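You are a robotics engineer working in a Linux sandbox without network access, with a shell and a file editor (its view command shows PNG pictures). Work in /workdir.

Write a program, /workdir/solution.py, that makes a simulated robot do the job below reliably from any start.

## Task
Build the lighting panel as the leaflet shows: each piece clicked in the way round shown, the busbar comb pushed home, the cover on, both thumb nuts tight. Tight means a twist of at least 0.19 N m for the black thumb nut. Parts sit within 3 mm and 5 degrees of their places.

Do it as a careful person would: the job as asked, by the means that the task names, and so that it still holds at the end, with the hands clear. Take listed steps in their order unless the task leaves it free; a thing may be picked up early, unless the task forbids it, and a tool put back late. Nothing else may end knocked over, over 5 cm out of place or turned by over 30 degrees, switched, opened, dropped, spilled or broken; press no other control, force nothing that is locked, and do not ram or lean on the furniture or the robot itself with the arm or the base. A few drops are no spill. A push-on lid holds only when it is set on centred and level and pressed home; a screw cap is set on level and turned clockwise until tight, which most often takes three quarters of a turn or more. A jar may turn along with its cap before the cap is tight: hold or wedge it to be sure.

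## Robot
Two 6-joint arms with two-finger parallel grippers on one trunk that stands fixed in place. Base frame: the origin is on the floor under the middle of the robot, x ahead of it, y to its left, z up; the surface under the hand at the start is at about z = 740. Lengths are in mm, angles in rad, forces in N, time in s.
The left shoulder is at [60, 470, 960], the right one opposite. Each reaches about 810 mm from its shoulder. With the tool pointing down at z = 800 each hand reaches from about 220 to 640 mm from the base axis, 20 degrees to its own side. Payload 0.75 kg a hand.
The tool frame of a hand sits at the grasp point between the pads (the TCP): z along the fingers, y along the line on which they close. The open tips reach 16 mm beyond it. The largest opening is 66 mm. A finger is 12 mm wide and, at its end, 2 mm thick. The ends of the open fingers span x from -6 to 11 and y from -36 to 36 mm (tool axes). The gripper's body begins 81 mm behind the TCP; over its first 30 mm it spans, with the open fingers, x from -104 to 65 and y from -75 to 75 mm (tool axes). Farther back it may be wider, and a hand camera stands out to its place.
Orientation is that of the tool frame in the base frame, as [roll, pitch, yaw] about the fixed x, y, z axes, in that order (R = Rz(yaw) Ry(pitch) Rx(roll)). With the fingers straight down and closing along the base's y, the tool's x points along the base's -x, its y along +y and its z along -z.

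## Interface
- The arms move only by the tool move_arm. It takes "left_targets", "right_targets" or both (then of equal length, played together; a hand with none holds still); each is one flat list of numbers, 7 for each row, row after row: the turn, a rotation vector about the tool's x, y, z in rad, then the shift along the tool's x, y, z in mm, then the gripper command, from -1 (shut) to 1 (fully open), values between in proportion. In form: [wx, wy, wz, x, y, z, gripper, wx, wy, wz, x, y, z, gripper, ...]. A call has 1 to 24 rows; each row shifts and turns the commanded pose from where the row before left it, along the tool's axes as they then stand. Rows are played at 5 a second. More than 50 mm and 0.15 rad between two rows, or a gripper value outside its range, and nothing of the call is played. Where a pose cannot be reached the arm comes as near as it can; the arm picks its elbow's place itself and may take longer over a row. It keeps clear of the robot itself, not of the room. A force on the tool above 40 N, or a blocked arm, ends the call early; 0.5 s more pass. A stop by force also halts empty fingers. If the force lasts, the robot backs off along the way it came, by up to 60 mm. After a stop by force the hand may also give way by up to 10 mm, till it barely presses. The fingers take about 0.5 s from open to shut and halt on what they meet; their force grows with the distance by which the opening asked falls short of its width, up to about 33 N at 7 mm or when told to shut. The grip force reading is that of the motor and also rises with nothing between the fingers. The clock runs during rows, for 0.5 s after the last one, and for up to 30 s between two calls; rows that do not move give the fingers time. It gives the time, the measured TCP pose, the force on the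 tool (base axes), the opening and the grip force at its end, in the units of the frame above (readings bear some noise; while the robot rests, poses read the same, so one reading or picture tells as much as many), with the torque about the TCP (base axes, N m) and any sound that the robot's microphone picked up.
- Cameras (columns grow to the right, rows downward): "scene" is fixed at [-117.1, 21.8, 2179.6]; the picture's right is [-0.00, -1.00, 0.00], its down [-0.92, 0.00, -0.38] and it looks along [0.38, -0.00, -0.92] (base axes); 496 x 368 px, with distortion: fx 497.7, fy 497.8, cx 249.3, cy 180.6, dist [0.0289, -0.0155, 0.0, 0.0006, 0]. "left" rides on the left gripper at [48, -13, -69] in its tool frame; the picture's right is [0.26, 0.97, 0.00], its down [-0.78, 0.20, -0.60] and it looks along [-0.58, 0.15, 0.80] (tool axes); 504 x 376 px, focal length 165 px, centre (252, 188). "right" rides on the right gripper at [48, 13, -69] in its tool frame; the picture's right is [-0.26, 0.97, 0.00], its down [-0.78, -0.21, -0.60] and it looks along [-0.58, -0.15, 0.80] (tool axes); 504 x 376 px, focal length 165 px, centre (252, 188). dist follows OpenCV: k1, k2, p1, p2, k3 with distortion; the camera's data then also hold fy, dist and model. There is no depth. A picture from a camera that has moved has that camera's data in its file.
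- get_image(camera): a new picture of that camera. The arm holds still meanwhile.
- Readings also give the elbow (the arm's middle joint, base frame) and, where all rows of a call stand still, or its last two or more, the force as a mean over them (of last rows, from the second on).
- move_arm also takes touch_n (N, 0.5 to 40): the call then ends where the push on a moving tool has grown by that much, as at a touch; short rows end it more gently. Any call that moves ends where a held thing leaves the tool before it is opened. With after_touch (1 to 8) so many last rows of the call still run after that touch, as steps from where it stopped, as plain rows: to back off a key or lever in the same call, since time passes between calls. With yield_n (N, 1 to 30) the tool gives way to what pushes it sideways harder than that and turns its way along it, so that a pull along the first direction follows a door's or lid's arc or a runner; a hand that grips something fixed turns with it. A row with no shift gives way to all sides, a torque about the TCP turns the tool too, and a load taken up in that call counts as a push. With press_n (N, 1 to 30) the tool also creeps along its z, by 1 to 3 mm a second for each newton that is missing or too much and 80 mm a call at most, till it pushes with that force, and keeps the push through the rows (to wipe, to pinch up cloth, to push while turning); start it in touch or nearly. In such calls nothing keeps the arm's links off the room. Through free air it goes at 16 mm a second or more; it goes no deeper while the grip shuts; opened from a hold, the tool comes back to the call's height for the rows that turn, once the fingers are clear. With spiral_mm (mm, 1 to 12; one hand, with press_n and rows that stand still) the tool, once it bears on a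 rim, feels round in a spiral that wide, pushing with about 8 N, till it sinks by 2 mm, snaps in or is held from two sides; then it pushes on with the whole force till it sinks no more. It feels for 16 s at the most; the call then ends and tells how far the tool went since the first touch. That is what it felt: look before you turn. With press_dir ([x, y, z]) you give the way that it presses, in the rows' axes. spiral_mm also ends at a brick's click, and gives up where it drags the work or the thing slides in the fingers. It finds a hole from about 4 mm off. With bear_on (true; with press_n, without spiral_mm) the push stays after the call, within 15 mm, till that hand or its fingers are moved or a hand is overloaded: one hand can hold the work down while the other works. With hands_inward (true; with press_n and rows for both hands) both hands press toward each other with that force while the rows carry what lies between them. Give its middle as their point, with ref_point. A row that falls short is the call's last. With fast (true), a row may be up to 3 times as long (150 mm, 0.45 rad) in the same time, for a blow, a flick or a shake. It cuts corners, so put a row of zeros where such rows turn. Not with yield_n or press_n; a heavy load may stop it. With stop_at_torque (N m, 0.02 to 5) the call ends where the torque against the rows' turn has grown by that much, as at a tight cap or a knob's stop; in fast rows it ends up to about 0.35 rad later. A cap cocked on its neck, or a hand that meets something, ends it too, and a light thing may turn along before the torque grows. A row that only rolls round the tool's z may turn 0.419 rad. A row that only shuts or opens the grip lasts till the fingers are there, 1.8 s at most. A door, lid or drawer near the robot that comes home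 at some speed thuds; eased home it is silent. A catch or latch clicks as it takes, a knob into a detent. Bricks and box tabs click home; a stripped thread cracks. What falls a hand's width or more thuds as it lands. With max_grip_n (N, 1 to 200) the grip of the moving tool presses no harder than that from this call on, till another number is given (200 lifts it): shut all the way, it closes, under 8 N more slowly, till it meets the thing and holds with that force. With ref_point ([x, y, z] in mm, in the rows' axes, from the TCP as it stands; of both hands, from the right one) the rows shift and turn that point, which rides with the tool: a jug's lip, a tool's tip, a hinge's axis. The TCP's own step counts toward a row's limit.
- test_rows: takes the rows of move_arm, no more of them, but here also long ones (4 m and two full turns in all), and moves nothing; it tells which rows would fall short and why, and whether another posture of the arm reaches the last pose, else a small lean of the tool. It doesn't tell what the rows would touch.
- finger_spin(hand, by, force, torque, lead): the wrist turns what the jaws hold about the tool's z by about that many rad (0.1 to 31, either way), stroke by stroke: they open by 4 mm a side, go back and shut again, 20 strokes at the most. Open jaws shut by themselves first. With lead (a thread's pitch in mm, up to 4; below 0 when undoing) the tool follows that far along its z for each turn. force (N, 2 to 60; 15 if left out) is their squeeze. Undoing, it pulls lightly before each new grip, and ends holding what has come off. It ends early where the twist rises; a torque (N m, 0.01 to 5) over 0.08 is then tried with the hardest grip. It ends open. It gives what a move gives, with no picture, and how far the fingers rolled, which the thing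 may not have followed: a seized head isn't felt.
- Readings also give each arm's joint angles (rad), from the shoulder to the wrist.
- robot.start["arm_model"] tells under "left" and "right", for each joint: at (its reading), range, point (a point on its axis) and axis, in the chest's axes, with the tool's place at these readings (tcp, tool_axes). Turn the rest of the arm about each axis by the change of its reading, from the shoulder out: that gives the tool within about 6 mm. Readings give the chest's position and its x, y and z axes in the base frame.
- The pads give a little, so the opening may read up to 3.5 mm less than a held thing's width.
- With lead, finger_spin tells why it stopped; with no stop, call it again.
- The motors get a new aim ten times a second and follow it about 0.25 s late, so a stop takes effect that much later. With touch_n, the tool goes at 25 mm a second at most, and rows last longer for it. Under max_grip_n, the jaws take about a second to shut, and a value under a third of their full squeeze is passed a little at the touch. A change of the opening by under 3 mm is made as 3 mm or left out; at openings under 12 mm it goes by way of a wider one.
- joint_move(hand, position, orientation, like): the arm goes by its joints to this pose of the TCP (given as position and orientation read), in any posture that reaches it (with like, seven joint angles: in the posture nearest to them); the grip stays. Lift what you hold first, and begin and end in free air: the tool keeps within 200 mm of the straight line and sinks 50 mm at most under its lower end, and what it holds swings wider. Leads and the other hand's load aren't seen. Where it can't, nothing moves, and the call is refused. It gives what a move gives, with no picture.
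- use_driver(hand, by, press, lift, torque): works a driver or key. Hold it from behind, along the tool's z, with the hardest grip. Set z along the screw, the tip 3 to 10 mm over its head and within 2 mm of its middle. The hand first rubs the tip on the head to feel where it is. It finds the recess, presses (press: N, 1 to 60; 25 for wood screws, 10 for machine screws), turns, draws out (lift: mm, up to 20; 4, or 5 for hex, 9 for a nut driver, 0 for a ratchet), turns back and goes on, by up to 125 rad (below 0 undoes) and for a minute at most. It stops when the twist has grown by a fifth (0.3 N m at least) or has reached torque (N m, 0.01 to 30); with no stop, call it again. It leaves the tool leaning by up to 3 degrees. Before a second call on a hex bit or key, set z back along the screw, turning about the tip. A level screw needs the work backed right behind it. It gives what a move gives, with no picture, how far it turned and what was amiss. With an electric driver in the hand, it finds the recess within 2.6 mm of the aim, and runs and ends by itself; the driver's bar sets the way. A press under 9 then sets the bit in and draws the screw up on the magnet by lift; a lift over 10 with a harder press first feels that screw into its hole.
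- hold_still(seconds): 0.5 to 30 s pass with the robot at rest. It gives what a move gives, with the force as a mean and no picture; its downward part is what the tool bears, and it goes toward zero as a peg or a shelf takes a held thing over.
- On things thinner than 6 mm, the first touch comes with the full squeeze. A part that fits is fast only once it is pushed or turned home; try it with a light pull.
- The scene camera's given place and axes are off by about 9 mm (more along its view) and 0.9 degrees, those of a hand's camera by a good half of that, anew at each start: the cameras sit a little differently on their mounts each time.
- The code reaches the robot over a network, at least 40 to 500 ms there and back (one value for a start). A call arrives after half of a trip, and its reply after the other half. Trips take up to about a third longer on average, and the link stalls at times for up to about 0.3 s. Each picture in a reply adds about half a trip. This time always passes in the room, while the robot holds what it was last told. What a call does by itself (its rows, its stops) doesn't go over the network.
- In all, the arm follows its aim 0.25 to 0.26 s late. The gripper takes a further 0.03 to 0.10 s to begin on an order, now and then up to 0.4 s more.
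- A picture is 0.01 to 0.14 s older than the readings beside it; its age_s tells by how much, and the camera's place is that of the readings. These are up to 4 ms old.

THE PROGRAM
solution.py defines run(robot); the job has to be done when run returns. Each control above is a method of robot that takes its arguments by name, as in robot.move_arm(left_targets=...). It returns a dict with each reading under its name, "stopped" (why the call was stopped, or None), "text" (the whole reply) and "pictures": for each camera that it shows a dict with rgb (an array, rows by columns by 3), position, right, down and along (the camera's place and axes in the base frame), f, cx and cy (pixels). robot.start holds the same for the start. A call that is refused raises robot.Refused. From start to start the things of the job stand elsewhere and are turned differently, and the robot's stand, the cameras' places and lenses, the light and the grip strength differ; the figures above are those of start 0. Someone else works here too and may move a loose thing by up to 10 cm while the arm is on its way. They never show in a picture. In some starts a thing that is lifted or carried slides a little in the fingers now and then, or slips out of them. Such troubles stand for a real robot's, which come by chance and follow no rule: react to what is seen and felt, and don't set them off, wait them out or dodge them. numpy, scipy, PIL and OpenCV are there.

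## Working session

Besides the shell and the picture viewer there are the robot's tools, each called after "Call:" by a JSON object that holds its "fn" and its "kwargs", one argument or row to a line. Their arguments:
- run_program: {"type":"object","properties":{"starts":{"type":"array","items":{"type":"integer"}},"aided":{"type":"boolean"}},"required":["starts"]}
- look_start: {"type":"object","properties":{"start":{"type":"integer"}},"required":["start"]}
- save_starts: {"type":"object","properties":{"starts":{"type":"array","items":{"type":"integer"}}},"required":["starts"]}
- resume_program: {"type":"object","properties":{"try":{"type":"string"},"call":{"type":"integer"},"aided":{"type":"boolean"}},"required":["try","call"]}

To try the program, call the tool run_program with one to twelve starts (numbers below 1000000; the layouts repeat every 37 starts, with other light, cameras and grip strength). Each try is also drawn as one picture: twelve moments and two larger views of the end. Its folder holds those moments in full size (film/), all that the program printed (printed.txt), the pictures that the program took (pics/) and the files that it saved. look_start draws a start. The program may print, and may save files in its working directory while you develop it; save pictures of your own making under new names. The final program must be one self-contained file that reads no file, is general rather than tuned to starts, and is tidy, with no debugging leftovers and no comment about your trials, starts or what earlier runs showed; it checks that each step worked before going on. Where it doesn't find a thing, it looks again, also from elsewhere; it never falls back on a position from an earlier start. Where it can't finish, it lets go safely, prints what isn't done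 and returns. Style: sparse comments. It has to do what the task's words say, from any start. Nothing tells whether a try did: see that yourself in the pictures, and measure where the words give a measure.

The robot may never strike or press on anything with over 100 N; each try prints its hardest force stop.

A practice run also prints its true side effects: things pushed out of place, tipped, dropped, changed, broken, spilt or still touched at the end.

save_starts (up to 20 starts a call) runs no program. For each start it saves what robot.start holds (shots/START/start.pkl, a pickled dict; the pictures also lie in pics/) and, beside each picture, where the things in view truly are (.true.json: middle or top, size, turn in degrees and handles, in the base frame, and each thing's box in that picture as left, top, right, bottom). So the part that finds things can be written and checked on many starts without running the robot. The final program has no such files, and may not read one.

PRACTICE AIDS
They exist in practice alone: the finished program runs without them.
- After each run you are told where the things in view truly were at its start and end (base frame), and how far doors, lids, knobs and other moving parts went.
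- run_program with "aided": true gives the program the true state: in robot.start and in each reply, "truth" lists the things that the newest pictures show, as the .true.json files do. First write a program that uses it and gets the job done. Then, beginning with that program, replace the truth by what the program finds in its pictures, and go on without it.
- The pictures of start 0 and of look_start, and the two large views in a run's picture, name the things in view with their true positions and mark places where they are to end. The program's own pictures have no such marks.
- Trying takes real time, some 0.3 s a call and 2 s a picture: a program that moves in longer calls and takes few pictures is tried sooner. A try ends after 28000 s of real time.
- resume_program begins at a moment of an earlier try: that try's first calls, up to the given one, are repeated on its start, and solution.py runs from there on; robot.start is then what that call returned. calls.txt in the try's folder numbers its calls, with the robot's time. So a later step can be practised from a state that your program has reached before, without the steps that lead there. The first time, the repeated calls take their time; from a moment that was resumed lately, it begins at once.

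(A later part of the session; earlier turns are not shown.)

```bash
cd /workdir; cat src/80_plan.py src/90_job.py
```

```text
# ---------------------------------------------------------------- planning

BALLS = np.array([(3, 2, 11, 6), (2.5, 4, 1, 8), (2, 8, -11, 12), (0, 13, -27, 17), (0, 18, -48, 23), (0, 18, -68, 23)])
PALM_BALLS = np.array([(0, y, -92, 27) for y in (-55, -20, 20, 55)]
                      + [(42, 0, -85, 33), (-40, 0, -122, 34), (-80, 0, -117, 34), (0, 0, -140, 42), (0, 0, -190, 42)])
REGRASP, HANDOVER, ASKEW = 3.0, 3.5, 8.0


class Grasps:
    """The ways to hold a kind of part: tool poses in its frame, with their widths, openings and costs."""

    def __init__(self, kind, arms):
        rows = []
        for middle, axis, half, penalty in kind.faces:
            y, (u, v) = np.eye(3)[axis], np.delete(np.eye(3), axis, 0)
            width = 2.0 * half[axis]
            for a in np.arange(0, 360, 15 if penalty else 5 if kind is NUT else 10) * DEG:
                z = np.cos(a) * u + np.sin(a) * v
                inside = np.array(half) - 1.8 - 5 * np.abs(np.cross(y, z))
                deepest = min(13.0, *(inside / np.abs(z + 1e-9))[np.abs(z) > 0.3])
                for flip in BOTH:
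                    R = np.c_[np.cross(flip * y, z), flip * y, z]
                    depths = np.arange(deepest, min(deepest, 0) - 0.1, -1.0)
                    G = np.array([frame(R, middle + d * z - R @ (TIP * [kind is not NUT, 1, 1])) for d in depths])
                    pts = spanned(G, hand_points(width + 4))
                    good = np.flatnonzero(clearance(pts, BERTH * 0.6, [(kind.shape, np.eye(4))], -1e3) > 1.2)
                    rows += [(G[k], width, min(66.0, width + 14), penalty + 0.06 * max(0, 9 - depths[k])) for k in good[:5:4]]
        self.kind = kind
        self.pose, self.width, self.opening, self.cost = (np.array(column) for column in zip(*rows))
        self.hand = np.array([apply(G, hand_points(w)) for G, w in zip(self.pose, self.opening)])
        self.askew = np.zeros(len(rows))
        self.passing, self.pitches = self.handovers(*arms)

    def including(self, G):
        """A copy with the present grasp as a last one, which costs more the further it is from a proper one."""
        away = np.linalg.norm(self.pose[:, :3, 3] - G[:3, 3], axis=1) + 35 * np.linalg.norm(self.pose[:, :3, :3] - G[:3, :3], axis=(1, 2))
        more, k = copy.copy(self), np.r_[np.arange(len(away)), away.argmin()]
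        for name in ('pose', 'width', 'opening', 'cost', 'hand', 'askew'):
            setattr(more, name, getattr(self, name)[k])
        more.passing, more.pitches = self.passing[k][:, k], self.pitches[k][:, k]
        more.askew[-1] = ASKEW * (away.min() > 12 or G[:3, 1] @ more.pose[-1, :3, 1] < np.cos(7 * DEG))
        more.pose[-1], more.hand[-1], more.cost[-1] = G, apply(G, hand_points(more.opening[-1])), np.inf
        return more

    def meeting(self, left, right, pitch):
        """Poses in the air in which the two hands can hold the part by these grasps."""
        a, b = self.pose[left], self.pose[right]
        across = b[:, :3, 2] - a[:, :3, 2]
        across /= np.linalg.norm(across, axis=1)[:, None]
        ahead = a[:, :3, 2] + b[:, :3, 2] + 1e-3 * a[:, :3, 0]
        ahead -= across * (ahead * across).sum(1)[:, None]
        ahead /= np.linalg.norm(ahead, axis=1)[:, None]
        M = np.tile(np.eye(4), (len(a), 1, 1))
        M[:, :3, :3] = rot(Y * pitch) @ np.stack([ahead, across, np.cross(ahead, across)], axis=1)
        M[:, :3, 3] = np.array([380.0, 0, 950]) - M[:, :3, :3] @ self.kind.shape.centre
        return M

    def handovers(self, left_arm, right_arm):
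        """Cost and pitch of a handover for each left and right grasp."""
        n = len(self.pose)
        fingers = [np.array([np.c_[on_finger(BALLS[:, :3], w, s), BALLS[:, 3]] for w in self.opening]) for s in BOTH]
        balls = np.concatenate([*fingers, np.tile(PALM_BALLS, (n, 1, 1))], axis=1)
        centres, radii = spanned(self.pose, balls[..., :3]).astype(np.float32), balls[0, :, 3]
        cost, pitches = np.full((n, n), np.inf), np.zeros((n, n))
        for i in range(n * (self.kind not in (COMB, COVER, NUT))):
            j = np.flatnonzero(self.pose[:, :3, 2] @ self.pose[i, :3, 2] < 0.3)
            squares = (centres[j] ** 2).sum(2)[..., None] + (centres[i] ** 2).sum(1) - 2 * centres[j] @ centres[i].T
            room = (np.sqrt(np.maximum(squares, 0)) - radii[:, None] - radii).min((1, 2))
            cost[i, j] = np.where(room > 6, np.exp(-room / 15) * 1.5, np.inf)
        left, right = np.nonzero(np.isfinite(cost))
        options = np.array([0.6, 1.1, 1.55])
        ease = np.array([effort(left_arm, M @ self.pose[left], 0.1, spare=12) + effort(right_arm, M @ self.pose[right], 0.1, spare=12)
                         for M in (self.meeting(left, right, pitch) for pitch in options)])
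        cost[left, right] += ease.min(0)
        pitches[left, right] = options[ease.argmin(0)]
        return cost, pitches


def effort(arm, M, lean=0.6, rise=25, spare=2.0):
    """Cost of working at these tool poses; infinite where the arm cannot get there and away."""
    behind, above = M.copy(), M.copy()
    behind[..., :3, 3] -= 45 * M[..., :3, 2]
    above[..., 2, 3] += rise
    room = arm.room(M)
    fine = (room > spare) & (arm.room(behind) > spare - 4) & (arm.room(above) > spare - 3)
    tilt = np.arccos(np.clip(-M[..., 2, 2], -1, 1))
    return np.where(fine, lean * (tilt / (45 * DEG)) ** 2 + (0.6 + 2 * lean * lean) * np.exp(-np.maximum(room, 0) / 14), np.inf)


def can_press(arm, M):
    """Whether the shoulder has the travel left that a firm push needs."""
    return (arm.solve(M) - arm.offset)[..., 1] < HIGH[1] - 0.06


class Plan:
    """The cheapest chain of picks, set-downs and handovers that brings a part to its seat; move is the first of them."""

    def __init__(self, bench, thing, grasps, seat, failures=()):
        self.bench, self.thing, self.arms, self.things = bench, thing, list(bench.arms.values()), bench.scenery(thing)
        self.holder = next((a for a, arm in enumerate(self.arms) if arm.load is thing), None)
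        g = self.grasps = grasps if self.holder is None else grasps.including(inv(self.arms[self.holder].hold))
        self.slack = np.isinf(g.cost) * 2.5
        self.seats = [seat @ turn for turn in thing.kind.turns[::12 if thing.kind is NUT else 1]]
        seated = np.array([[self.seating(arm, seat) for seat in self.seats] for arm in self.arms])
        self.seat_of, self.seated = seated.argmin(1), seated.min(1) + g.askew
        self.shunned = {what: np.zeros_like(self.seated) for what in ('take', 'set', 'pass', 'fit')}
        for what, arm, G in failures:
            self.shunned[what][self.arms.index(arm)] += 3.0 * (np.linalg.norm(g.pose[:, :3, :3] - G[:3, :3], axis=(1, 2)) < 0.3)
        self.seated += self.shunned['fit']
        self.spots, self.staged, self.checked = [], np.zeros((0, *self.seated.shape)), set()
        self.first, self.starts = np.full(self.seated.shape, np.inf), np.zeros((*self.seated.shape, 4, 4))
        if self.holder is not None:
            self.first[self.holder, -1] = 0
        else:
            for turn in thing.kind.turns[:12 if thing.kind is NUT else 1]:
                self.offer(np.tile(thing.pose @ turn, (len(g.pose), 1, 1)), g.cost, g.hand)
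            if self.first.min() > 2.5 and thing.kind is not NUT:
                self.offer_askew()
        if (self.first + self.seated).min() >= REGRASP + 1 + self.first.min() + self.seated.min() < np.inf:
            self.stage()
        while self.solve():
            pass

    def tight(self, cost, M, pts, more=()):
        """Adds a cost for little room round the hand, where there is a cost."""
        k = np.flatnonzero(np.isfinite(cost))
        if len(k):
            pts = pts(k)
            room = np.minimum(*[clearance(pts - d * M[k, None, :3, 2], BERTH, [*self.things, *more]) for d in (0, 22)])
            cost[k] += np.where(room + self.slack[k] > 0.9, np.exp(-np.maximum(room, 0) / 3), np.inf)
        return cost

    def seating(self, arm, seat):
        g, kind = self.grasps, self.thing.kind
        M = seat @ g.pose
        cost = effort(arm, M, 1.2, kind.rise, 4 - 1.5 * self.slack)
        lean = np.arccos(np.clip(-g.pose[:, 2, 2], -1, 1))
        cost[(lean > kind.lean + 2 * DEG * self.slack) | (np.abs(g.pose[:, 1, 1]) < 0.9) | ~can_press(arm, M)] = np.inf
        if kind is NUT:
            cost += (lean / (5 * DEG)) ** 2 + np.where(np.abs(arm.solve(M)[:, 5]) < 2.1, 0, np.inf)
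        return self.tight(cost, M, lambda k: spanned(M[k], np.array([hand_points(w + 5) for w in g.width[k]])))

    def offer(self, poses, cost, hands, more=()):
        """Notes where it is cheaper to take the part as if it lay at these poses, one for each grasp."""
        M = poses @ self.grasps.pose
        for a, arm in enumerate(self.arms):
            total = self.tight(effort(arm, M) + cost + self.shunned['take'][a], M, lambda k: spanned(poses[k], hands[k]), more)
            better = total < self.first[a]
            self.first[a, better], self.starts[a, better] = total[better], poses[better]

    def offer_askew(self):
        """Grasps that are turned or tipped against the part, for one that lies too far off for a square one."""
        g, pose = self.grasps, self.thing.pose
        M = pose @ g.pose
        level = (np.abs(M[:, 2, 1]) < 0.1) & (M[:, 2, 2] < -0.55)
        top = apply(pose, self.thing.shape.corners)[:, 2].max()
        hands = np.array([apply(G, hand_points(min(66, w + 10))) for G, w in zip(g.pose, g.opening)])
        for turn, tip in itertools.product((0, -12, 12, -24, 24), (0, -8, 8, -15, 15)):
            poses, cost = np.tile(pose, (len(M), 1, 1)), np.full(len(M), np.inf)
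            for k in np.flatnonzero(level):
                R = rot(Z * turn * DEG) @ rot(np.cross(Z, M[k, :3, 1]) * tip * DEG)
                poses[k] = twisted(pose, np.r_[0, 0, 0, rotvec(R)], apply(M[k], TIP))
                poses[k, 2, 3] += max(0, TABLE + 2.5 - apply(poses[k], hands[k])[:, 2].min())
                bite = top - apply(poses[k] @ g.pose[k], TIP)[2] - g.width[k] / 2 * np.sin(abs(tip) * DEG)
                cost[k] = g.cost[k] + 2 + (turn / 20) ** 2 + (tip / 10) ** 2 + 3 * np.exp(-bite / 5) if bite > 3.5 else np.inf
            self.offer(poses, cost, hands, [(self.thing.shape, pose)])

    def stage(self):
        """Poses at free places, with the cost of each grasp there; neighbours are checked when one is chosen."""
        g, kind = self.grasps, self.thing.kind
        spots, costs = [], []
        places = self.bench.free_places(self.thing)
        for R in kind.rests:
            low = (apply(kind.resting(R, np.zeros(2)), g.hand)[..., 2] - TABLE - BERTH).min(1) + self.slack
            k = np.flatnonzero(low > 1.2)
            M = np.array([kind.resting(rot(Z * a * DEG) @ R, p, p[2]) for p, _ in places for a in range(0, 360, 30)]).reshape(-1, 4, 4)
            cost = np.full((len(M), 2, len(g.pose)), np.inf)
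            for a, arm in enumerate(self.arms):
                cost[:, a, k] = (effort(arm, M[:, None] @ g.pose[k], spare=8 - 2 * self.slack[k]) + np.exp(-low[k] / 3)
                                 + np.repeat([c for _, c in places], 12)[:, None])
            spots.append(M)
            costs.append(cost)
        self.spots, self.staged = np.concatenate(spots), np.concatenate(costs)

    def solve(self):
        """Finds the cheapest chain; true if it uses a place that had yet to be checked, so that it must be found anew."""
        g = self.grasps
        passing = np.array([g.passing, g.passing.T]) + g.askew[:, None] + self.shunned['pass'][::-1, None]
        levels = [(self.seated, None, None, None)]
        for _ in range(4):
            value = levels[-1][0]
            down = self.staged + (self.staged + value + g.cost).min((1, 2))[:, None, None]
            over = passing + (value + g.cost)[::-1, None]
            options = np.array([value, down.min(0, initial=np.inf) + REGRASP + self.shunned['set'], over.min(2) + HANDOVER])
            levels.append((options.min(0), options.argmin(0), down, over))
        total = self.first + levels[-1][0]
        self.cost, self.moves, used = total.min(), [], set()
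        if self.cost == np.inf:
            return False
        a, k = np.unravel_index(total.argmin(), total.shape)
        if self.holder is None:
            self.moves.append(('take', self.arms[a], k, self.starts[a, k]))
        for (value, *_), (_, choice, down, over) in reversed(list(itertools.pairwise(levels))):
            if choice[a, k] == 1:
                s = down[:, a, k].argmin()
                self.moves.append(('set', self.arms[a], k, self.spots[s]))
                used.add((s, a))
                a, k = np.unravel_index((self.staged[s] + value + g.cost).argmin(), value.shape)
                self.moves.append(('take', self.arms[a], k, self.spots[s]))
                used.add((s, a))
            elif choice[a, k] == 2:
                other = over[a, k].argmin()
                left, right = (other, k) if a else (k, other)
                a, k = 1 - a, other
                self.moves.append(('pass', self.arms[a], k, g.meeting([left], [right], g.pitches[left, right])[0]))
        self.moves.append(('fit', self.arms[a], k, self.seats[self.seat_of[a, k]]))
        used -= self.checked
        for s, a in used:
            self.tight(self.staged[s, a], self.spots[s] @ g.pose, lambda k: apply(self.spots[s], g.hand[k]))
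        self.checked |= used
        return bool(used)


# ---------------------------------------------------------------- handling

IN_HAND = spread((1.5, 0.7, 1.5), (1, 3, 1.5)), spread((5, 1, 5), (2, 10, 4))
UPRIGHT = spread((1.5, 0.3, 1.0), 0.3), spread((4, 0.3, 3), (0.3, 2, 0.3))
SKEWED = spread((5, 3, 5), (6, 8, 8))
SHOW = []


def say(*words):
    print(*[np.round(w, 1) if isinstance(w, np.ndarray) else round(float(w), 2) if isinstance(w, (float, np.floating)) else w for w in words])


def six(t):
    return np.r_[t[:3], t[3:] / DEG]


class Hands:
    """Picking up, handing over and setting down. A grasp is (tool pose in the part's frame, width, opening)."""

    def __init__(self, bench):
        self.bench = bench

    def close_in(self, arm, thing, grasp, pose, slack=3):
        """Moves in from behind a grasp and shuts the fingers on the part."""
        G, width, opening = grasp
        M = pose @ G
        arm.grip = opening / 33 - 1
        arm.line(back(M, 17))
        arm.settle(back(M, 15), TIP, 3.0, 2)
        arm.settle(M, TIP, 1.3, 3)
        err = six(gap(M, arm.pose, TIP))
        hold = inv(arm.pose) @ pose
        hold[1, 3] -= apply(hold, G[:3, 3])[1]
        arm.jaws(0, rest=1)
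        say('   in', err, 'width', arm.width, width)
        if not -4.5 < arm.width - width < slack:
            arm.jaws(opening, rest=1)
            arm.line(back(M, 45))
            raise Trouble('the fingers missed the %s' % thing.kind.name)
        arm.load, arm.hold, arm.taken, arm.span = thing, hold, hold, (width - 5, max(width, arm.width) + 3)

    def take(self, arm, thing, grasp, pose):
        """Picks a part up as if it lay at this pose."""
        bench, kind, (G, width, opening) = self.bench, thing.kind, grasp
        if kind is NUT:
            thing.pose = pose
        before, skew = thing.pose, inv(thing.pose) @ pose
        askew = not np.allclose(skew, np.eye(4), atol=1e-3)
        bench.park(bench.other(arm))
        arm.grip = 1.0
        M = back(pose @ G, 45)
        bench.travel(arm, arm.raised(arm.solve(M), max(0.0, TABLE + 75 - M[2, 3])))
        view = bench.picture(arm)
        bench.observe(view)
        if thing not in bench.loose or thing.kind is not kind or norm(gap(before, thing.pose)[3:]) > 0.3:
            raise Changed('the %s is not as it was' % kind.name)
        fit = Fit(view, thing.shape, thing.pose, thing.doubt, bench.scenery(thing))
        weight = weigh([view], thing.shape, fit.pose, bench.scenery(thing))
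        say('   look', fit.share, np.array(weight), six(gap(before, fit.pose)), thing.margin)
        SHOW.append((view, [(thing.shape, fit.pose)]))
        if not plausible(kind, fit.share, weight, 0.65):
            bench.forget(thing, thing.doubt is not ON_BENCH)
            raise Changed('the %s is not where it was' % kind.name)
        self.close_in(arm, thing, (G, width, min(66, opening + 10 * askew)), fit.pose @ skew, 9 if askew else 3)
        arm.line(shifted(arm.pose, Z * 28))
        self.inspect(arm, [(hold, SKEWED) for hold in (arm.hold, arm.hold @ inv(skew)) if askew])

    def inspect(self, arm, guesses=()):
        """Measures how the part sits in the fingers, and gives the view."""
        bench, thing, tool = self.bench, arm.load, arm.pose
        view, kind = bench.picture(arm), thing.kind
        A = carry(tool[:3, 3], thing.middle) @ np.kron(np.eye(2), tool[:3, :3])
        fits = [Fit(view, thing.shape, tool @ hold, A @ cov @ A.T, bench.scenery(thing))
                for hold, cov in [*zip((arm.taken, arm.hold), UPRIGHT if kind is NUT else IN_HAND), *guesses]]
        fit = max(fits, key=lambda f: f.share + 0.04 * (f is fits[0] and not guesses))
        thing.pose = fit.pose
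        thing.vote(view, bench.scenery(thing))
        bench.sort_out(FAMILY[kind])
        say('   held', *[f.share for f in fits], six(gap(tool @ arm.hold, fit.pose, thing.shape.centre)), arm.width, thing.margin)
        SHOW.append((view, [(thing.shape, fit.pose)]))
        arm.hold, mistaken = inv(tool) @ thing.pose, thing.kind is not kind or not np.allclose(thing.pose, fit.pose)
        if mistaken or fit is not fits[0]:
            arm.taken = arm.hold
        if mistaken:
            raise Changed('the %s was mistaken' % kind.name)
        return view

    def carry(self, arm, pose):
        M = pose @ inv(arm.hold)
        if arm.room(M) < -2:
            raise Trouble('the %s cannot be carried there' % arm.load.kind.name)
        self.bench.travel(arm, arm.solve(M))
        return self.inspect(arm)

    def release(self, arm, extra=14):
        arm.relax()
        arm.load = None
        arm.jaws(arm.width + extra, rest=1)
        arm.line(back(arm.pose, 42))

    def shed(self, arm):
        """Lowers whatever is in the fingers onto a free spot and lets go."""
        bench, thing = self.bench, arm.load
        arm.span = -1, 70
        low = min(apply(thing.pose, thing.kind.skin)[:, 2].min(), apply(arm.pose, hand_points(arm.width))[:, 2].min())
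        moves = [np.r_[(p - thing.middle)[:2], p[2] + 6 - low] for p in [np.r_[thing.middle[:2], TABLE]] + [p for p, _ in bench.free_places(thing)]]
        M = np.array([shifted(arm.pose, move) for move in sorted(moves, key=norm)])
        for goal in M[(arm.room(M) > 2) & (bench.room(arm, M) > 1.5)][:1]:
            bench.park(bench.other(arm))
            bench.travel(arm, arm.raised(arm.solve(goal), 35))
            for height in range(28, -5, -8):
                arm.nudge(apply(goal, TIP) + Z * height, TIP)
                if apply(arm.pose, TIP)[2] > apply(goal, TIP)[2] + height + 4:
                    break
        bench.forget(thing, True)
        self.release(arm, 25)

    def lay(self, arm, thing, grasp, pose):
        bench = self.bench
        bench.park(bench.other(arm))
        bench.observe(self.carry(arm, shifted(pose, Z * 25)))
        M, middle = pose @ inv(arm.hold), apply(arm.hold, thing.shape.centre)
        if bench.room(arm, M[None], load=False)[0] < -2.5 or clearance(apply(pose, thing.kind.skin)[None], 0.0, bench.scenery(thing), 0)[0] < -0.5:
            raise Changed('no room to set the %s down' % thing.kind.name)
        arm.line(shifted(M, Z * 5))
        for depth in (1, 3, 5):
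            goal = apply(shifted(M, -Z * depth), middle)
            arm.nudge(np.r_[apply(arm.pose, middle)[:2], goal[2]], middle)
            if apply(arm.pose, middle)[2] > goal[2] + 1.5:
                break
        say('   down', depth, six(gap(M, arm.pose, middle)), arm.force)
        self.release(arm)
        thing.pose = settled(thing.kind, thing.pose)

    def receive(self, arm, thing, grasp, pose):
        bench, giver = self.bench, self.bench.other(arm)
        bench.park(arm)
        self.carry(giver, pose)
        arm.grip = grasp[2] / 33 - 1
        bench.travel(arm, arm.solve(back(thing.pose @ grasp[0], 45)))
        self.close_in(arm, thing, grasp, thing.pose)
        self.release(giver)
        bench.park(giver)
        self.inspect(arm)

    def press(self, spot, way, attitudes, width, forces, travel=0.0):
        """Pushes with the fingertips from a spot of the panel on, ever harder, until something snaps."""
        bench, base = self.bench, self.bench.survey.base
        M = base @ np.array([frame(R, spot - R @ TIP) for R in attitudes])
        way, options = base[:3, :3] @ way, []
        for arm in bench.arms.values():
            cost = effort(arm, M, 0.8)
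            for k in np.flatnonzero(np.isfinite(cost) & can_press(arm, M)):
                room = bench.room(arm, np.array([shifted(M[k], -4 * way), back(shifted(M[k], -4 * way), 25)]), width).min()
                options += [(cost[k] + 2 * np.exp(-room / 2), arm, M[k])] * int(room > -1)
        if not options:
            raise Trouble('found no way to press')
        _, arm, M = min(options, key=lambda option: option[0])
        bench.park(bench.other(arm))
        arm.grip = width / 33 - 1
        bench.travel(arm, arm.solve(back(shifted(M, -5 * way), 30)))
        view = bench.picture(arm)
        fit = Fit(view, bench.panel, base, bench.survey.doubt(view), bench.scenery()[1:])
        SHOW.append((view, [(bench.panel, fit.pose)]))
        M = fit.pose @ inv(base) @ M
        arm.line(shifted(M, -5 * way))
        arm.settle(shifted(M, -4 * way), TIP, 1.2, 4)
        say('   press', arm.hand, fit.share, six(fit.twist), six(gap(M, arm.pose, TIP)))
        if travel:
            M = shifted(M, way * travel)
            arm.line(M, 0.25)
            arm.settle(M, TIP, 2.0, 2)
        bench.heard = ''
        for force in forces:
            if 'snap' not in bench.heard:
                arm.bear(M, TIP, [unit(way - 0.3 * Z) * force * k for k in (0.6, 1)])
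                say('   pushed', force, gap(M, arm.pose, TIP)[:3] @ base[:3, :3], arm.force @ base[:3, :3])
        arm.relax()
        arm.line(shifted(arm.pose, -5 * way))
        arm.line(back(arm.pose, 35))
        return arm
```

```bash
cd /workdir; cat src/92_fit.py; cat tools/driver.py; cat devlog.py; cat build.sh
```

```text
# ---------------------------------------------------------------- fitting

FIRM = (8, 15, 20, 24, 28, 32)
SPOTS = np.mgrid[-3:3.1:0.5, -3:3.1:0.5].reshape(2, -1).T


class Seating:
    """Brings a held part into its seat. Offsets and misses are in the base's axes."""

    def __init__(self, hands, arm, seat, lean=np.zeros(3)):
        self.hands, self.bench, self.arm, self.seat, self.lean = hands, hands.bench, arm, seat, lean
        self.local, self.axes = inv(self.bench.survey.base) @ seat, self.bench.survey.base[:3, :3]

    @property
    def foot(self):
        return self.arm.hold[:3, 3]

    @property
    def miss(self):
        t = gap(self.seat, self.arm.pose @ self.arm.hold)
        return np.r_[t[:3] @ self.axes, t[3:] @ self.axes / DEG]

    def tool(self, offset):
        return shifted(self.seat, self.axes @ offset) @ inv(self.arm.hold)

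    def sight(self, view=None):
        """Measures the part and the seat in one picture."""
        bench = self.bench
        view = view or self.hands.inspect(self.arm)
        fit = Fit(view, bench.panel, bench.survey.base, bench.survey.doubt(view), bench.scenery()[1:])
        SHOW[-1][1].append((bench.panel, fit.pose))
        self.seat = fit.pose @ self.local
        say('   panel', fit.share, six(fit.twist), 'miss', self.miss)

    def arrive(self, way):
        """Follows the offsets of a way in, looking at each."""
        self.bench.park(self.bench.other(self.arm))
        self.sight(self.hands.carry(self.arm, shifted(self.seat, self.axes @ way[0])))
        for offset in way[1:]:
            self.hover(offset)
            self.sight()
        self.bench.heard = ''

    def hover(self, offset, within=(1.2, 1.2, 2.0)):
        M = self.tool(offset)
        if np.abs(self.miss[3:]).max() > 0.6 or norm(self.miss[:3] - offset) > 14:
            self.arm.line(M)
        self.arm.settle(M, self.foot, np.abs(self.axes @ within), 4)
        say('   hover', np.array(offset), self.miss)

    def bear(self, force, offset, aside=0.8):
        push = self.axes @ (self.lean * aside - Z * force)
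        self.arm.bear(self.tool(offset), self.foot, [push / 2, push])
        say('   bear', force, np.array(offset), self.miss, self.arm.force)

    def sink(self, spot):
        """Lowers the part until it rests on something."""
        for _ in range(6):
            goal = self.miss[2] - 5
            self.bear(1.5, (*spot, goal))
            if self.miss[2] > goal + 2:
                break

    def pecks(self, rim, window, tries=7):
        """Sets the part down at one spot after another; yields whether it has passed the height of the rim."""
        belief, trim = np.exp(-0.5 * (SPOTS ** 2).sum(1) / 1.1 ** 2), np.zeros(2)

        def passes(spots):
            return np.exp(-0.5 * (((spots[..., None, :] - SPOTS) / window) ** 4).sum(-1))

        for k in range(tries):
            spot = SPOTS[(passes(SPOTS) @ belief).argmax()]
            self.hover((*spot, rim + 3), (0.9, 0.8, 2.0))
            self.arm.nudge(self.seat[:3, 3] + self.axes @ (*spot, rim - 2), self.foot)
            say('   nudged', self.miss)
            self.sink(spot + trim)
            yield self.miss[2] < rim - 2.6
            belief *= 1 - 0.9 * passes(self.miss[:2])
            trim = np.clip(trim + 0.5 * (spot - self.miss[:2]), -1.5, 1.5)
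            self.arm.relax()
            if k % 2:
                self.hover((*spot, rim + 4))
                self.sight()

    def click(self):
        """Presses ever harder, and a little towards the neighbour, until the part snaps in."""
        for force in (2, *FIRM):
            if 'snap' not in self.bench.heard and (force > 2 or self.miss[0] * self.lean[0] < -0.7):
                self.bear(force, np.clip(self.miss[:3], (-1, -0.5, -20), (0, 0.5, 20)), 3 + 0.05 * force)
        return 'snap' in self.bench.heard

    def give_up(self, offset):
        self.arm.line(self.tool((*self.miss[:2], offset[2])))
        raise Trouble('the %s did not go in' % self.arm.load.kind.name)


def way_in(kind):
    if kind in (NEUTRAL, EARTH):
        return [(0, 0, 20), (0, 0, 9)]
    if kind is STOP:
        return [(4, 0, 75), (2.5, 0, 55), (1.5, 0, 10)]
    return [(7 if kind is BLANK else 12, 0, 20), (2.5, 0, 10)]


COMB_SHELF = np.array([0, -61, 14])
SWEEP = 27 * DEG
LIMIT = [6]


class Fitter:
    """Does the job, step by step."""

    def __init__(self, robot):
        self.bench = Bench(robot)
        self.hands = Hands(self.bench)
        self.grasps = {}

    @property
    def step(self):
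        return len(self.bench.fitted)

    def plan(self, kind, at, failures):
        bench = self.bench
        if bench.short(kind) > 0:
            bench.search(near=bench.lost)
        if not self.grasps.get(kind):
            self.grasps[kind] = Grasps(kind, bench.arms.values())
        things = [t for t in bench.loose if t.kind is kind]
        held = [t for t in things if any(arm.load is t for arm in bench.arms.values())]
        seat = bench.survey.base @ frame(p=COMB_SHELF if kind is COMB else at)
        plan = min((Plan(bench, thing, self.grasps[kind], seat, failures) for thing in held or things), key=lambda p: p.cost, default=None)
        if not plan or not plan.moves:
            raise Trouble('found no way to bring the %s' % kind.name)
        return plan

    def mount(self, thing):
        bench = self.bench
        bench.loose.remove(thing)
        if thing.kind is COVER:
            bench.lid = frame(p=STEPS[self.step][1])
        else:
            bench.panel = bench.panel.plus(thing.shape, STEPS[self.step][1])
        bench.fitted.append(thing.kind)

    def clip(self, arm, thing, grasp, seat):
        kind, way, on_rail = thing.kind, way_in(thing.kind), thing.kind not in (NEUTRAL, EARTH)
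        seating = Seating(self.hands, arm, seat, -X * on_rail)
        seating.arrive(way)
        for k, sunk in enumerate(seating.pecks(4.8, (3.0, 1.0) if on_rail else (0.9, 0.9))):
            if (sunk or k > 2) and seating.click() or (sunk and not on_rail):
                break
        else:
            seating.give_up(way[0])
        self.hands.release(arm, 9)
        for _ in range(2):
            if self.bench.heard.rfind('snap') <= self.bench.heard.rfind('pop'):
                top = kind.shape.bounds[1, 2]
                self.hands.press(seating.local[:3, 3] + ((0, 10, 68) if top > 60 else (0, 0, top)), -Z, attitudes((0, 12, 24)), 0, FIRM)
        if self.bench.heard.rfind('snap') <= self.bench.heard.rfind('pop'):
            raise Trouble('the %s did not click in' % kind.name)
        self.mount(thing)

    def comb(self, arm, thing, grasp, seat):
        seating = Seating(self.hands, arm, seat)
        seating.arrive([(0, 0, 45), (0, 0, 10)])
        if not any(seating.pecks(5.0, (0.9, 3.0))):
            seating.give_up((0, 0, 45))
        self.hands.release(arm, 6)
        leans = [rot(X * a * DEG) @ rot(Z * s * np.pi / 2) @ DOWN for a in (25, 35, 45, 55) for s in BOTH]
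        home = STEPS[self.step][1]
        arm = self.hands.press(COMB_SHELF + (0, -17, 6), Y, leans, 46, (8, 14, 20), home[1] - COMB_SHELF[1] + 3)
        miss = self.placed(arm, thing.kind, home)
        if miss is None or norm(miss[:3]) > 2:
            raise Trouble('the comb did not go home')
        self.mount(thing)

    def placed(self, arm, kind, at):
        """How far a part is seen to be from its place on the panel, in mm and degrees, or None."""
        bench = self.bench
        view, local, lid = bench.picture(arm), frame(p=at), bench.scenery(*bench.loose)[2:]
        base = Fit(view, bench.panel, bench.survey.base, bench.survey.doubt(view), [*lid, (kind.shape, bench.survey.base @ local)]).pose
        fit = Fit(view, kind.shape, base @ local, spread(2.5, 1.5), [*lid, (bench.panel, base)])
        SHOW.append((view, [(kind.shape, fit.pose), (bench.panel, base)]))
        say('   placed', fit.share, six(gap(local, inv(base) @ fit.pose)))
        return six(gap(local, inv(base) @ fit.pose)) if fit.share > 0.35 else None

    def cover(self, arm, thing, grasp, seat):
        seating = Seating(self.hands, arm, seat)
        seating.arrive([(0, 0, 50), (0, 0, 36)])
        for sunk in seating.pecks(22.0, (0.8, 0.8)):
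            if seating.miss[2] < 2.5:
                break
        else:
            seating.give_up((0, 0, 50))
        self.hands.release(arm, 9)
        self.placed(arm, COVER, STEPS[self.step][1])
        self.mount(thing)

    def nut(self, arm, thing, grasp, seat):
        seating = Seating(self.hands, arm, seat)
        seating.arrive([(0, 0, 36), (0, 0, 26)])
        self.thread(arm, seating)
        self.tighten(arm, shifted(arm.pose, Z * (1.5 - seating.miss[2])))
        self.hands.release(arm, 9)
        self.placed(arm, NUT, STEPS[self.step][1])
        self.mount(thing)

    def thread(self, arm, seating):
        """Sets the nut down and wriggles it until it drops over the stud."""
        for _ in seating.pecks(14.5, (0.8, 0.8), 24):
            for by in (0.4, -0.8, 0.4) * int(seating.miss[2] > 12):
                arm.roll(by)
                say('   wriggle', seating.miss)
            if seating.miss[2] < 12 and norm(seating.miss[:2]) < 3.5:
                seating.sink(seating.miss[:2])
                if seating.miss[2] < 8.5:
                    return
        seating.give_up((0, 0, 36))

    def tighten(self, arm, M):
        """Turns the nut in strokes short enough to pass the modules, until two of them have met a firm twist."""
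        start, twists, firm = M @ frame(rot(Z * -SWEEP)), [0.06] * 5, 0
        first = (arm.solve(start) - arm.offset)[5]
        arm.load = None
        for stroke in range(80):
            arm.jaws(33, rest=1)
            arm.roll(first - arm.read[5], 0.35)
            if stroke % 8 == 0:
                arm.bear(start, TIP, [np.zeros(3)])
            arm.jaws(0, rest=0)
            if not 20 < arm.width < 28:
                raise Trouble('the nut is not on its stud')
            while (left := first + 2 * SWEEP - arm.read[5]) > 0.06 and arm.width > 20:
                beyond = np.array(twists) - np.median(twists)
                twists.append(arm.roll(min(left, 0.07 if beyond[-1] > 0.1 else 0.32)))
                if twists[-1] - np.median(twists) > (0.26 if (beyond > 0.1).sum() < 25 else 0.22):
                    firm += 1
                    break
            say('   stroke', stroke, np.array(twists[-3:]) * 100, arm.width, gap(M, arm.pose, TIP)[:3])
            if firm > 1:
                return
        raise Trouble('the nut did not get tight')

    def recover(self):
        for arm in self.bench.arms.values():
            if arm.emptied:
                self.bench.forget(arm.load)
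                arm.load = None
            if arm.adrift:
                arm.push(Z * 30)

    def advance(self):
        """Does the next step."""
        step, failures = self.step, []
        kind, at = STEPS[step]
        acts = {'take': self.hands.take, 'set': self.hands.lay, 'pass': self.hands.receive,
                'fit': {COMB: self.comb, COVER: self.cover, NUT: self.nut}.get(kind, self.clip)}
        for attempt in range(16):
            plan = self.plan(kind, at, failures)
            what, arm, k, pose = plan.moves[0]
            grasp = plan.grasps.pose[k], plan.grasps.width[k], plan.grasps.opening[k]
            say(' ', ' '.join(w + a.hand[0].upper() for w, a, _, _ in plan.moves), k, 'cost', plan.cost, 'call', self.bench.robot.n,
                'tilt', np.arccos(min(1, -(pose @ grasp[0])[2, 2])) / DEG, 'room', float(arm.room(pose @ grasp[0])))
            try:
                acts[what](arm, plan.thing, grasp, pose)
            except Trouble as trouble:
                say('TROUBLE', trouble, self.bench.robot.n)
                failures += [(what, arm, grasp[0])] * (not isinstance(trouble, Changed))
                self.recover()
                if len(failures) >= LIMIT[0]:
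                    break
            if self.step > step:
                return
        raise Trouble('the %s could not be fitted' % kind.name)

    def put_down(self, arm):
        """Leaves what the arm holds on the bench."""
        thing = arm.load
        plan = Plan(self.bench, thing, self.grasps[thing.kind], self.bench.survey.base)
        plan.stage()
        for s in np.argsort(plan.staged[:, plan.holder, -1])[:3]:
            with contextlib.suppress(Trouble):
                return self.hands.lay(arm, thing, None, plan.spots[s])
            self.recover()
            if not arm.load:
                return
        with contextlib.suppress(Trouble):
            arm.push(-Z * (arm.pose[2, 3] - TABLE), touch_n=8)
        self.hands.release(arm)

    def leave(self):
        """Lets go of everything and takes the hands away."""
        for arm in self.bench.arms.values():
            for _ in range(2):
                try:
                    self.recover()
                    if arm.load:
                        self.put_down(arm)
                    self.bench.park(arm)
                    break
                except (Trouble, self.bench.robot.Refused) as trouble:
                    print('The %s hand was not cleared: %s.' % (arm.hand, trouble))


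def run(robot):
    fitter = Fitter(robot)
    try:
        fitter.bench.take_stock()
        while fitter.step < len(STEPS):
            fitter.advance()
        print('The panel is built.')
    except (Trouble, robot.Refused) as trouble:
        print('Gave up: %s. Not fitted: %s.' % (trouble, ', '.join(kind.name for kind, _ in STEPS[fitter.step:])))
    finally:
        fitter.leave()
import sys; sys.path.insert(0,'/workdir')
from core import *
from devlog import *
import resource
FROM=(None,0); UNTIL=16; BUDGET=2300; LIMIT[0]=3
def run(robot):
    robot=Logged(robot,BUDGET); Tee(); F=fitter(robot,*FROM); nv=0; t0=time.time()
    try:
        if not F.bench.used: F.bench.take_stock(); save(F.bench); print(' ',compare(F.bench,truth(robot.start)))
        while F.step<UNTIL:
            print(' == step',F.step,STEPS[F.step][0].name,'call',robot.n,'view',nv,'cpu %.0f'%time.process_time())
            F.advance(); save(F.bench,'_%d'%F.step); nv=dump_views(nv)
        F.bench.park()
    except Exception: print('FAILED',traceback.format_exc()[-500:].replace('\n ','\n.'))
    dump_views(nv); print('step',F.step,'call',robot.n,'cpu %.0f'%time.process_time(),'wall %.0f'%(time.time()-t0),'MB',resource.getrusage(0).ru_maxrss//1000)
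import sys, pickle, time, traceback, os, numpy as np, cv2
import core
np.set_printoptions(precision=2,suppress=True,linewidth=170)
class Logged:
    def __init__(s,robot,budget=500):
        s._r=robot; s.start=robot.start; s.Refused=robot.Refused; s.f=open('calls.pkl','wb'); pickle.dump(('start',{},robot.start),s.f); s.n=0; s.last=robot.start; s.budget=budget
    def __getattr__(s,name):
        if name.startswith('__'): raise AttributeError(name)
        def call(**k):
            s.budget-=1
            if s.budget<0: raise SystemError('budget')
            r=getattr(s._r,name)(**k); s.n+=1; s.last=r; pickle.dump((name,k,r),s.f); s.f.flush(); return r
        return call
    def __reduce__(s): return (type(None),())
def load(run):
    out=[]
    with open(f'/workdir/runs/{run}/calls.pkl','rb') as f:
        while True:
            try: out.append(pickle.load(f))
            except Exception: return out
KINDS={k.name:k for k,_ in core.STEPS}
class P(pickle.Pickler):
    def persistent_id(s,o):
        if isinstance(o,Logged): return ('robot',)
        if isinstance(o,core.Grasps): return ('grasps',o.kind.name)
        if isinstance(o,core.Kind): return ('kind',o.name)
        if isinstance(o,core.Shape):
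            for k in KINDS.values():
                if k.shape is o: return ('shape',k.name)
def save(b,tag=''):
    with open(f'state_{b.robot.n:04d}{tag}.pkl','wb') as f: P(f).dump(b)
def fitter(robot,run=None,n=0):
    F=core.Fitter.__new__(core.Fitter)
    if run is None: F.__init__(robot); return F
    b=F.bench=restore(run,n,robot); F.hands=core.Hands(b); F.grasps={}
    if not b.used: b.open_up(); b.lost=None
    b.panel=core.BASE
    b.lid=None
    for k,at in core.STEPS[:F.step]:
        if k is core.COVER: b.lid=core.frame(p=at)
        else: b.panel=b.panel.plus(k.shape,at)
    return F
def dump_views(first=0):
    os.makedirs('views',exist_ok=True)
    for i,(v,t) in enumerate(core.SHOW): cv2.imwrite('views/%03d.jpg'%(first+i),draw(v,t,2),[1,85])
    n=first+len(core.SHOW); core.SHOW.clear(); return n
class Tee:
    """full log to a file, short lines to stdout"""
    def __init__(s): s.o=sys.stdout; s.f=open('log.txt','w'); s.buf=''; sys.stdout=s
    def write(s,t):
        s.f.write(t); s.f.flush(); s.buf+=t
        while '\n' in s.buf:
            l,s.buf=s.buf.split('\n',1)
            if not l.startswith(' '): s.o.write(l[:200]+'\n')
    def flush(s): pass
def restore(run,n,robot=None):
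    import glob
    class U(pickle.Unpickler):
        def persistent_load(s,i): return robot if i[0]=='robot' else None if i[0]=='grasps' else KINDS[i[1]] if i[0]=='kind' else KINDS[i[1]].shape
    b=U(open(glob.glob(f'/workdir/runs/{run}/state_{n:04d}*.pkl')[0],'rb')).load()
    if robot is not None: robot.n=n
    return b
def truth(r):
    t=r.get('truth',[]); return t['things'] if isinstance(t,dict) else t
def sounds(r):
    return [l for l in r['text'].split('\n') if not l.startswith(('left','right','chest','time_s','truth'))]
def draw(view,things,s=2,flip=True):
    im=cv2.resize(np.clip(view.rgb,0,255).astype(np.uint8)[:,:,::-1],None,fx=s,fy=s,interpolation=cv2.INTER_CUBIC)
    for i,(sh,pose) in enumerate(things):
        e=core.Edges(view,sh,pose,things[:i]+things[i+1:])
        if not len(e.px): continue
        e.scan(3); r,w=e.match(np.zeros(6),0.9)
        for p,k in zip(e.px,w/e.weight): cv2.circle(im,tuple(np.rint((p+.5)*s-.5).astype(int).tolist()),0 if s<2 else 1,(0,255,0) if k>0.3 else (0,0,255),-1)
    return im[::-1,::-1].copy() if flip and view.hand!='scene' else im
def tile(ims,cols,fn='/workdir/v/a.png'):
    ims=list(ims); h=max(i.shape[0] for i in ims); w=max(i.shape[1] for i in ims)
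    ims=[np.pad(i,((0,h-i.shape[0]),(0,w-i.shape[1]),(0,0))) for i in ims]
    while len(ims)%cols: ims.append(ims[0]*0)
    cv2.imwrite(fn,np.vstack([np.hstack(ims[k:k+cols]) for k in range(0,len(ims),cols)]))
def compare(b,T):
    """things vs truth, after removing the common shift"""
    T=[t for t in T if t['name'] in KINDS]; out=[]; d=[]
    for t in T:
        c=np.array(t['centre']); th=min(b.loose,key=lambda x:np.linalg.norm(x.middle-c),default=None); d.append((t,th,th.middle-c))
    m=np.median([x[2] for x in d],axis=0); bad=[]
    for t,th,e in d:
        if np.linalg.norm(e-m)>9 or th.kind.name!=t['name']: bad.append((t['name'],th.kind.name,(e-m).round()))
    return f'{len(b.loose)} things, shift {m}, bad {bad}'
#!/bin/bash
cd /workdir; cat src/*.py > core.py
```

```bash
cd /workdir; cat tools/ed.py; cat tools/plan2.py; cat tools/sv6.py; cat tools/sv.py; ls runs | tail -12; df -h /workdir | tail -1; nproc; free -g | head -2
```

```text
def sub(fn,a,b):
    fn='/workdir/'+fn; s=open(fn).read(); assert s.count(a)==1,(fn,a,s.count(a)); open(fn,'w').write(s.replace(a,b))
def cut(fn,a,b,new):
    fn='/workdir/'+fn; s=open(fn).read(); i=s.index(a); j=s.index(b,i) if b else len(s); open(fn,'w').write(s[:i]+new+s[j:])
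from shots import *
from multiprocessing import Pool
import collections
GR={}
def layout(s):
    st,T=shot(s); b=restore('023_start0',105); b.lid=None; b.floor=TABLE
    for a in b.arms.values(): a.offset=np.zeros(6); a.root=a.shoulder
    v,_=scene(s); B=find_base(v); B=(B.pose if B else None)
    S=[]
    for h in ('left','right'):
        p=st['pictures'][h]; v=View(p,camera_pose(p),h); hide_fingers(v,usual_mount(1 if h=='left' else -1),66); v.balance(white_balance(v)); f=find_base(v)
        if f: S.append((v,f.pose))
    if B is None: B=S[0][1]
    b.leaflet=find_leaflet(S); b.survey.x[18:]=B[0,3],B[1,3],-np.pi/2; b.loose=[]
    for t in T:
        if t['name'] not in KINDS: continue
        k=KINDS[t['name']]; R=rot(Z*t['yaw']*DEG)
        if t['tilt']: R=R@(rot(X*np.pi/2)@np.eye(3) if k in(NEUTRAL,EARTH) else np.array([[0,0,1],[0,-1,0],[1,0,0.]]))
        b.loose.append(Thing(k,k.resting(R,np.array(t['centre']))))
    b.used=np.vstack([apply(p,sh.corners)[:,:2] for sh,p in b.scenery() if sh is not LEAFLET]).tolist()
    return b
def job(s):
    b=layout(s); out=[]; t0=time.time()
    for kind,at in STEPS:
        g=GR[kind]=GR.get(kind) or Grasps(kind,b.arms.values())
        p=min([Plan(b,th,g,b.survey.base@frame(p=at if kind is not COMB else (0,-60,14))) for th in b.loose if th.kind is kind],key=lambda p:p.cost); m=p.moves; th=p.thing
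        if m:
            M=m[-1][3]@g.pose[m[-1][2]]; a=m[-1][1]; t=gap(th.pose,m[0][3])
            out.append(('~%.0f/%.0f'%(abs(t[5])/DEG,norm(t[3:5])/DEG) if kind is not NUT and norm(t)>.01 else '')+''.join(w[0].upper() if a.side>0 else w[0] for w,a,_,_ in m)+'%.0f'%(np.arccos(min(1,-M[2,2]))/DEG)+('!' if a.room(M)<12 else ''))
        else: out.append('NONE%d(%d%d)'%(len(out),np.isfinite(p.first.min()),np.isfinite(p.seated.min())))
        b.loose.remove(th); b.fitted.append(kind)
        if kind is COVER: b.lid=frame(p=at)
        else: b.panel=b.panel.plus(kind.shape,at)
    print(s,b.survey.x[18:20].round().astype(int),' '.join(o for o in out if ALL or 'NONE' in o or '~' in o or len(o)>9),'%.0fs'%(time.time()-t0),flush=True)
ALL=len(sys.argv)>1
if __name__=='__main__':
    with Pool(2) as p: p.map(job,list(map(int,sys.argv[1:])) or range(37),1)
from sv import *
from multiprocessing import Pool
import core
def status(b,T):
    ok=0; bad=[]
    for t in b.loose:
        o=min(T,key=lambda x:norm(x.middle-t.middle)); d=norm(o.middle-t.middle)
        if d<7 and o.kind in FAMILY[t.kind] and abs(abs(o.pose[2,2])-abs(t.pose[2,2]))<.3:
            ok+=1
            if o.kind is not t.kind: bad.append('%s?%s:%.0f'%(t.kind.name[-6:],o.kind.name[-6:],t.margin))
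        else: bad.append('%s@%s(%s %.0f)'%(t.kind.name[-8:],t.middle[:2].round(),o.kind.name[-8:],d))
    return ok,bad
def job(run):
    b,V,T=survey(run); b.loose=[]; t0=time.process_time(); out=[]; last=None; core.say=lambda *w: out.append('[-%s]'%w[1][-8:])
    for j,v in enumerate(V):
        b.observe(v,V[:j]); ok,bad=status(b,T); bad2=[x for x in bad if '@' in x]
        if bad2!=last and bad2: out.append('%d:%s'%(j,bad2))
        last=bad2
        if len(b.loose)>=16 and j>=11: break
    print(run,'views',j+1,'/',len(V),'ok',ok,bad,'missing',[t.kind.name for t in T if min(norm(t.middle-x.middle) for x in b.loose)>7],'cpu %.0f'%(time.process_time()-t0),*out,'margins',sorted(round(t.margin) for t in b.loose if t.margin<300),flush=True)
if __name__=='__main__':
    with Pool(2) as p: p.map(job,sys.argv[1:] or ['042_start%d'%s for s in (1,2,3,4,6,7,9,10)],1)
import sys; sys.path.insert(0,'/workdir')
from devlog import *
from core import *
import glob, json
def truths(s):
    t=json.load(open(f'/workdir/shots/{s%37}/pics/000_scene.true.json')); t=t['things'] if isinstance(t,dict) else t
    return [x for x in t if x['name'] in KINDS]
def tpose(t,shift):
    k=KINDS[t['name']]; R=rot(Z*t['yaw']*DEG)
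    if t['tilt']: R=R@(rot(X*np.pi/2) if k in(NEUTRAL,EARTH) else np.array([[0,0,1],[0,-1,0],[1,0,0.]]))
    return Thing(k,k.resting(R,np.array(t['centre'])+shift))
def survey(run):
    """bench after survey, its views, true things in the bench's frame"""
    n=int(sorted(glob.glob(f'/workdir/runs/{run}/state_*.pkl'))[0].split('state_')[1][:4]); b=restore(run,n); L=load(run); V=[]
    b.floor=TABLE+85
    for a in b.arms.values(): a.note(L[0][2])
    V=[b.picture(a,L[0][2]['pictures'][h]) for h,a in b.arms.items()]
    for i,(nm,k,r) in enumerate(L[1:n+1],1):
        if nm=='get_image': V.append(b.picture(b.arms[k['camera']],r['pictures'][k['camera']])); V[-1].call=i
        else:
            for a in b.arms.values(): a.note(r)
    for h in HANDS:
        own=[v for v in V if v.hand==h]; b.gains[h]=b.gains[h]*colour_cast(own[:6],b.survey.base)
        for v in own: v.balance(b.gains[h])
    b.panel=BASE
    T=truths(int(run.split('start')[1])); c=np.array([t['centre'] for t in T]); m=np.array([t.middle for t in b.loose])
    d=m[np.linalg.norm(c[:,None]-m,axis=2).argmin(1)]-c; ok=np.linalg.norm(d-np.median(d,0),axis=1)<8
    A=np.c_[np.ones(len(c)),c[:,:2]]; co=np.linalg.lstsq(A[ok],d[ok],rcond=None)[0]
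    return b,V,[tpose(t,s) for t,s in zip(T,A@co)]
def crop(v,p,r=70,s=200,things=()):
    px,dp=v.project(p); h=r*v.f/dp; k=s/2/h
    M=np.array([[-k,0,s/2+k*px[0]],[0,-k,s/2+k*px[1]]])
    im=cv2.warpAffine(np.clip(v.rgb*(1-.4*v.hidden[...,None]),0,255).astype(np.uint8)[:,:,::-1],M,(s,s),flags=cv2.INTER_CUBIC)
    for sh,pose in things:
        for q in Edges(v,sh,pose,step=1.5).px: cv2.circle(im,tuple(np.rint(M@np.r_[q,1]).astype(int).tolist()),0,(255,0,255),-1)
    return im
038_start0
039_start0
040_start0
041_start0
042_start1
042_start10
042_start2
042_start3
042_start4
042_start6
042_start7
042_start9
/dev/vda        252G  3.8G   78G   5% /
2
               total        used        free      shared  buff/cache   available
Mem:               3           0           3           0           0           3
```

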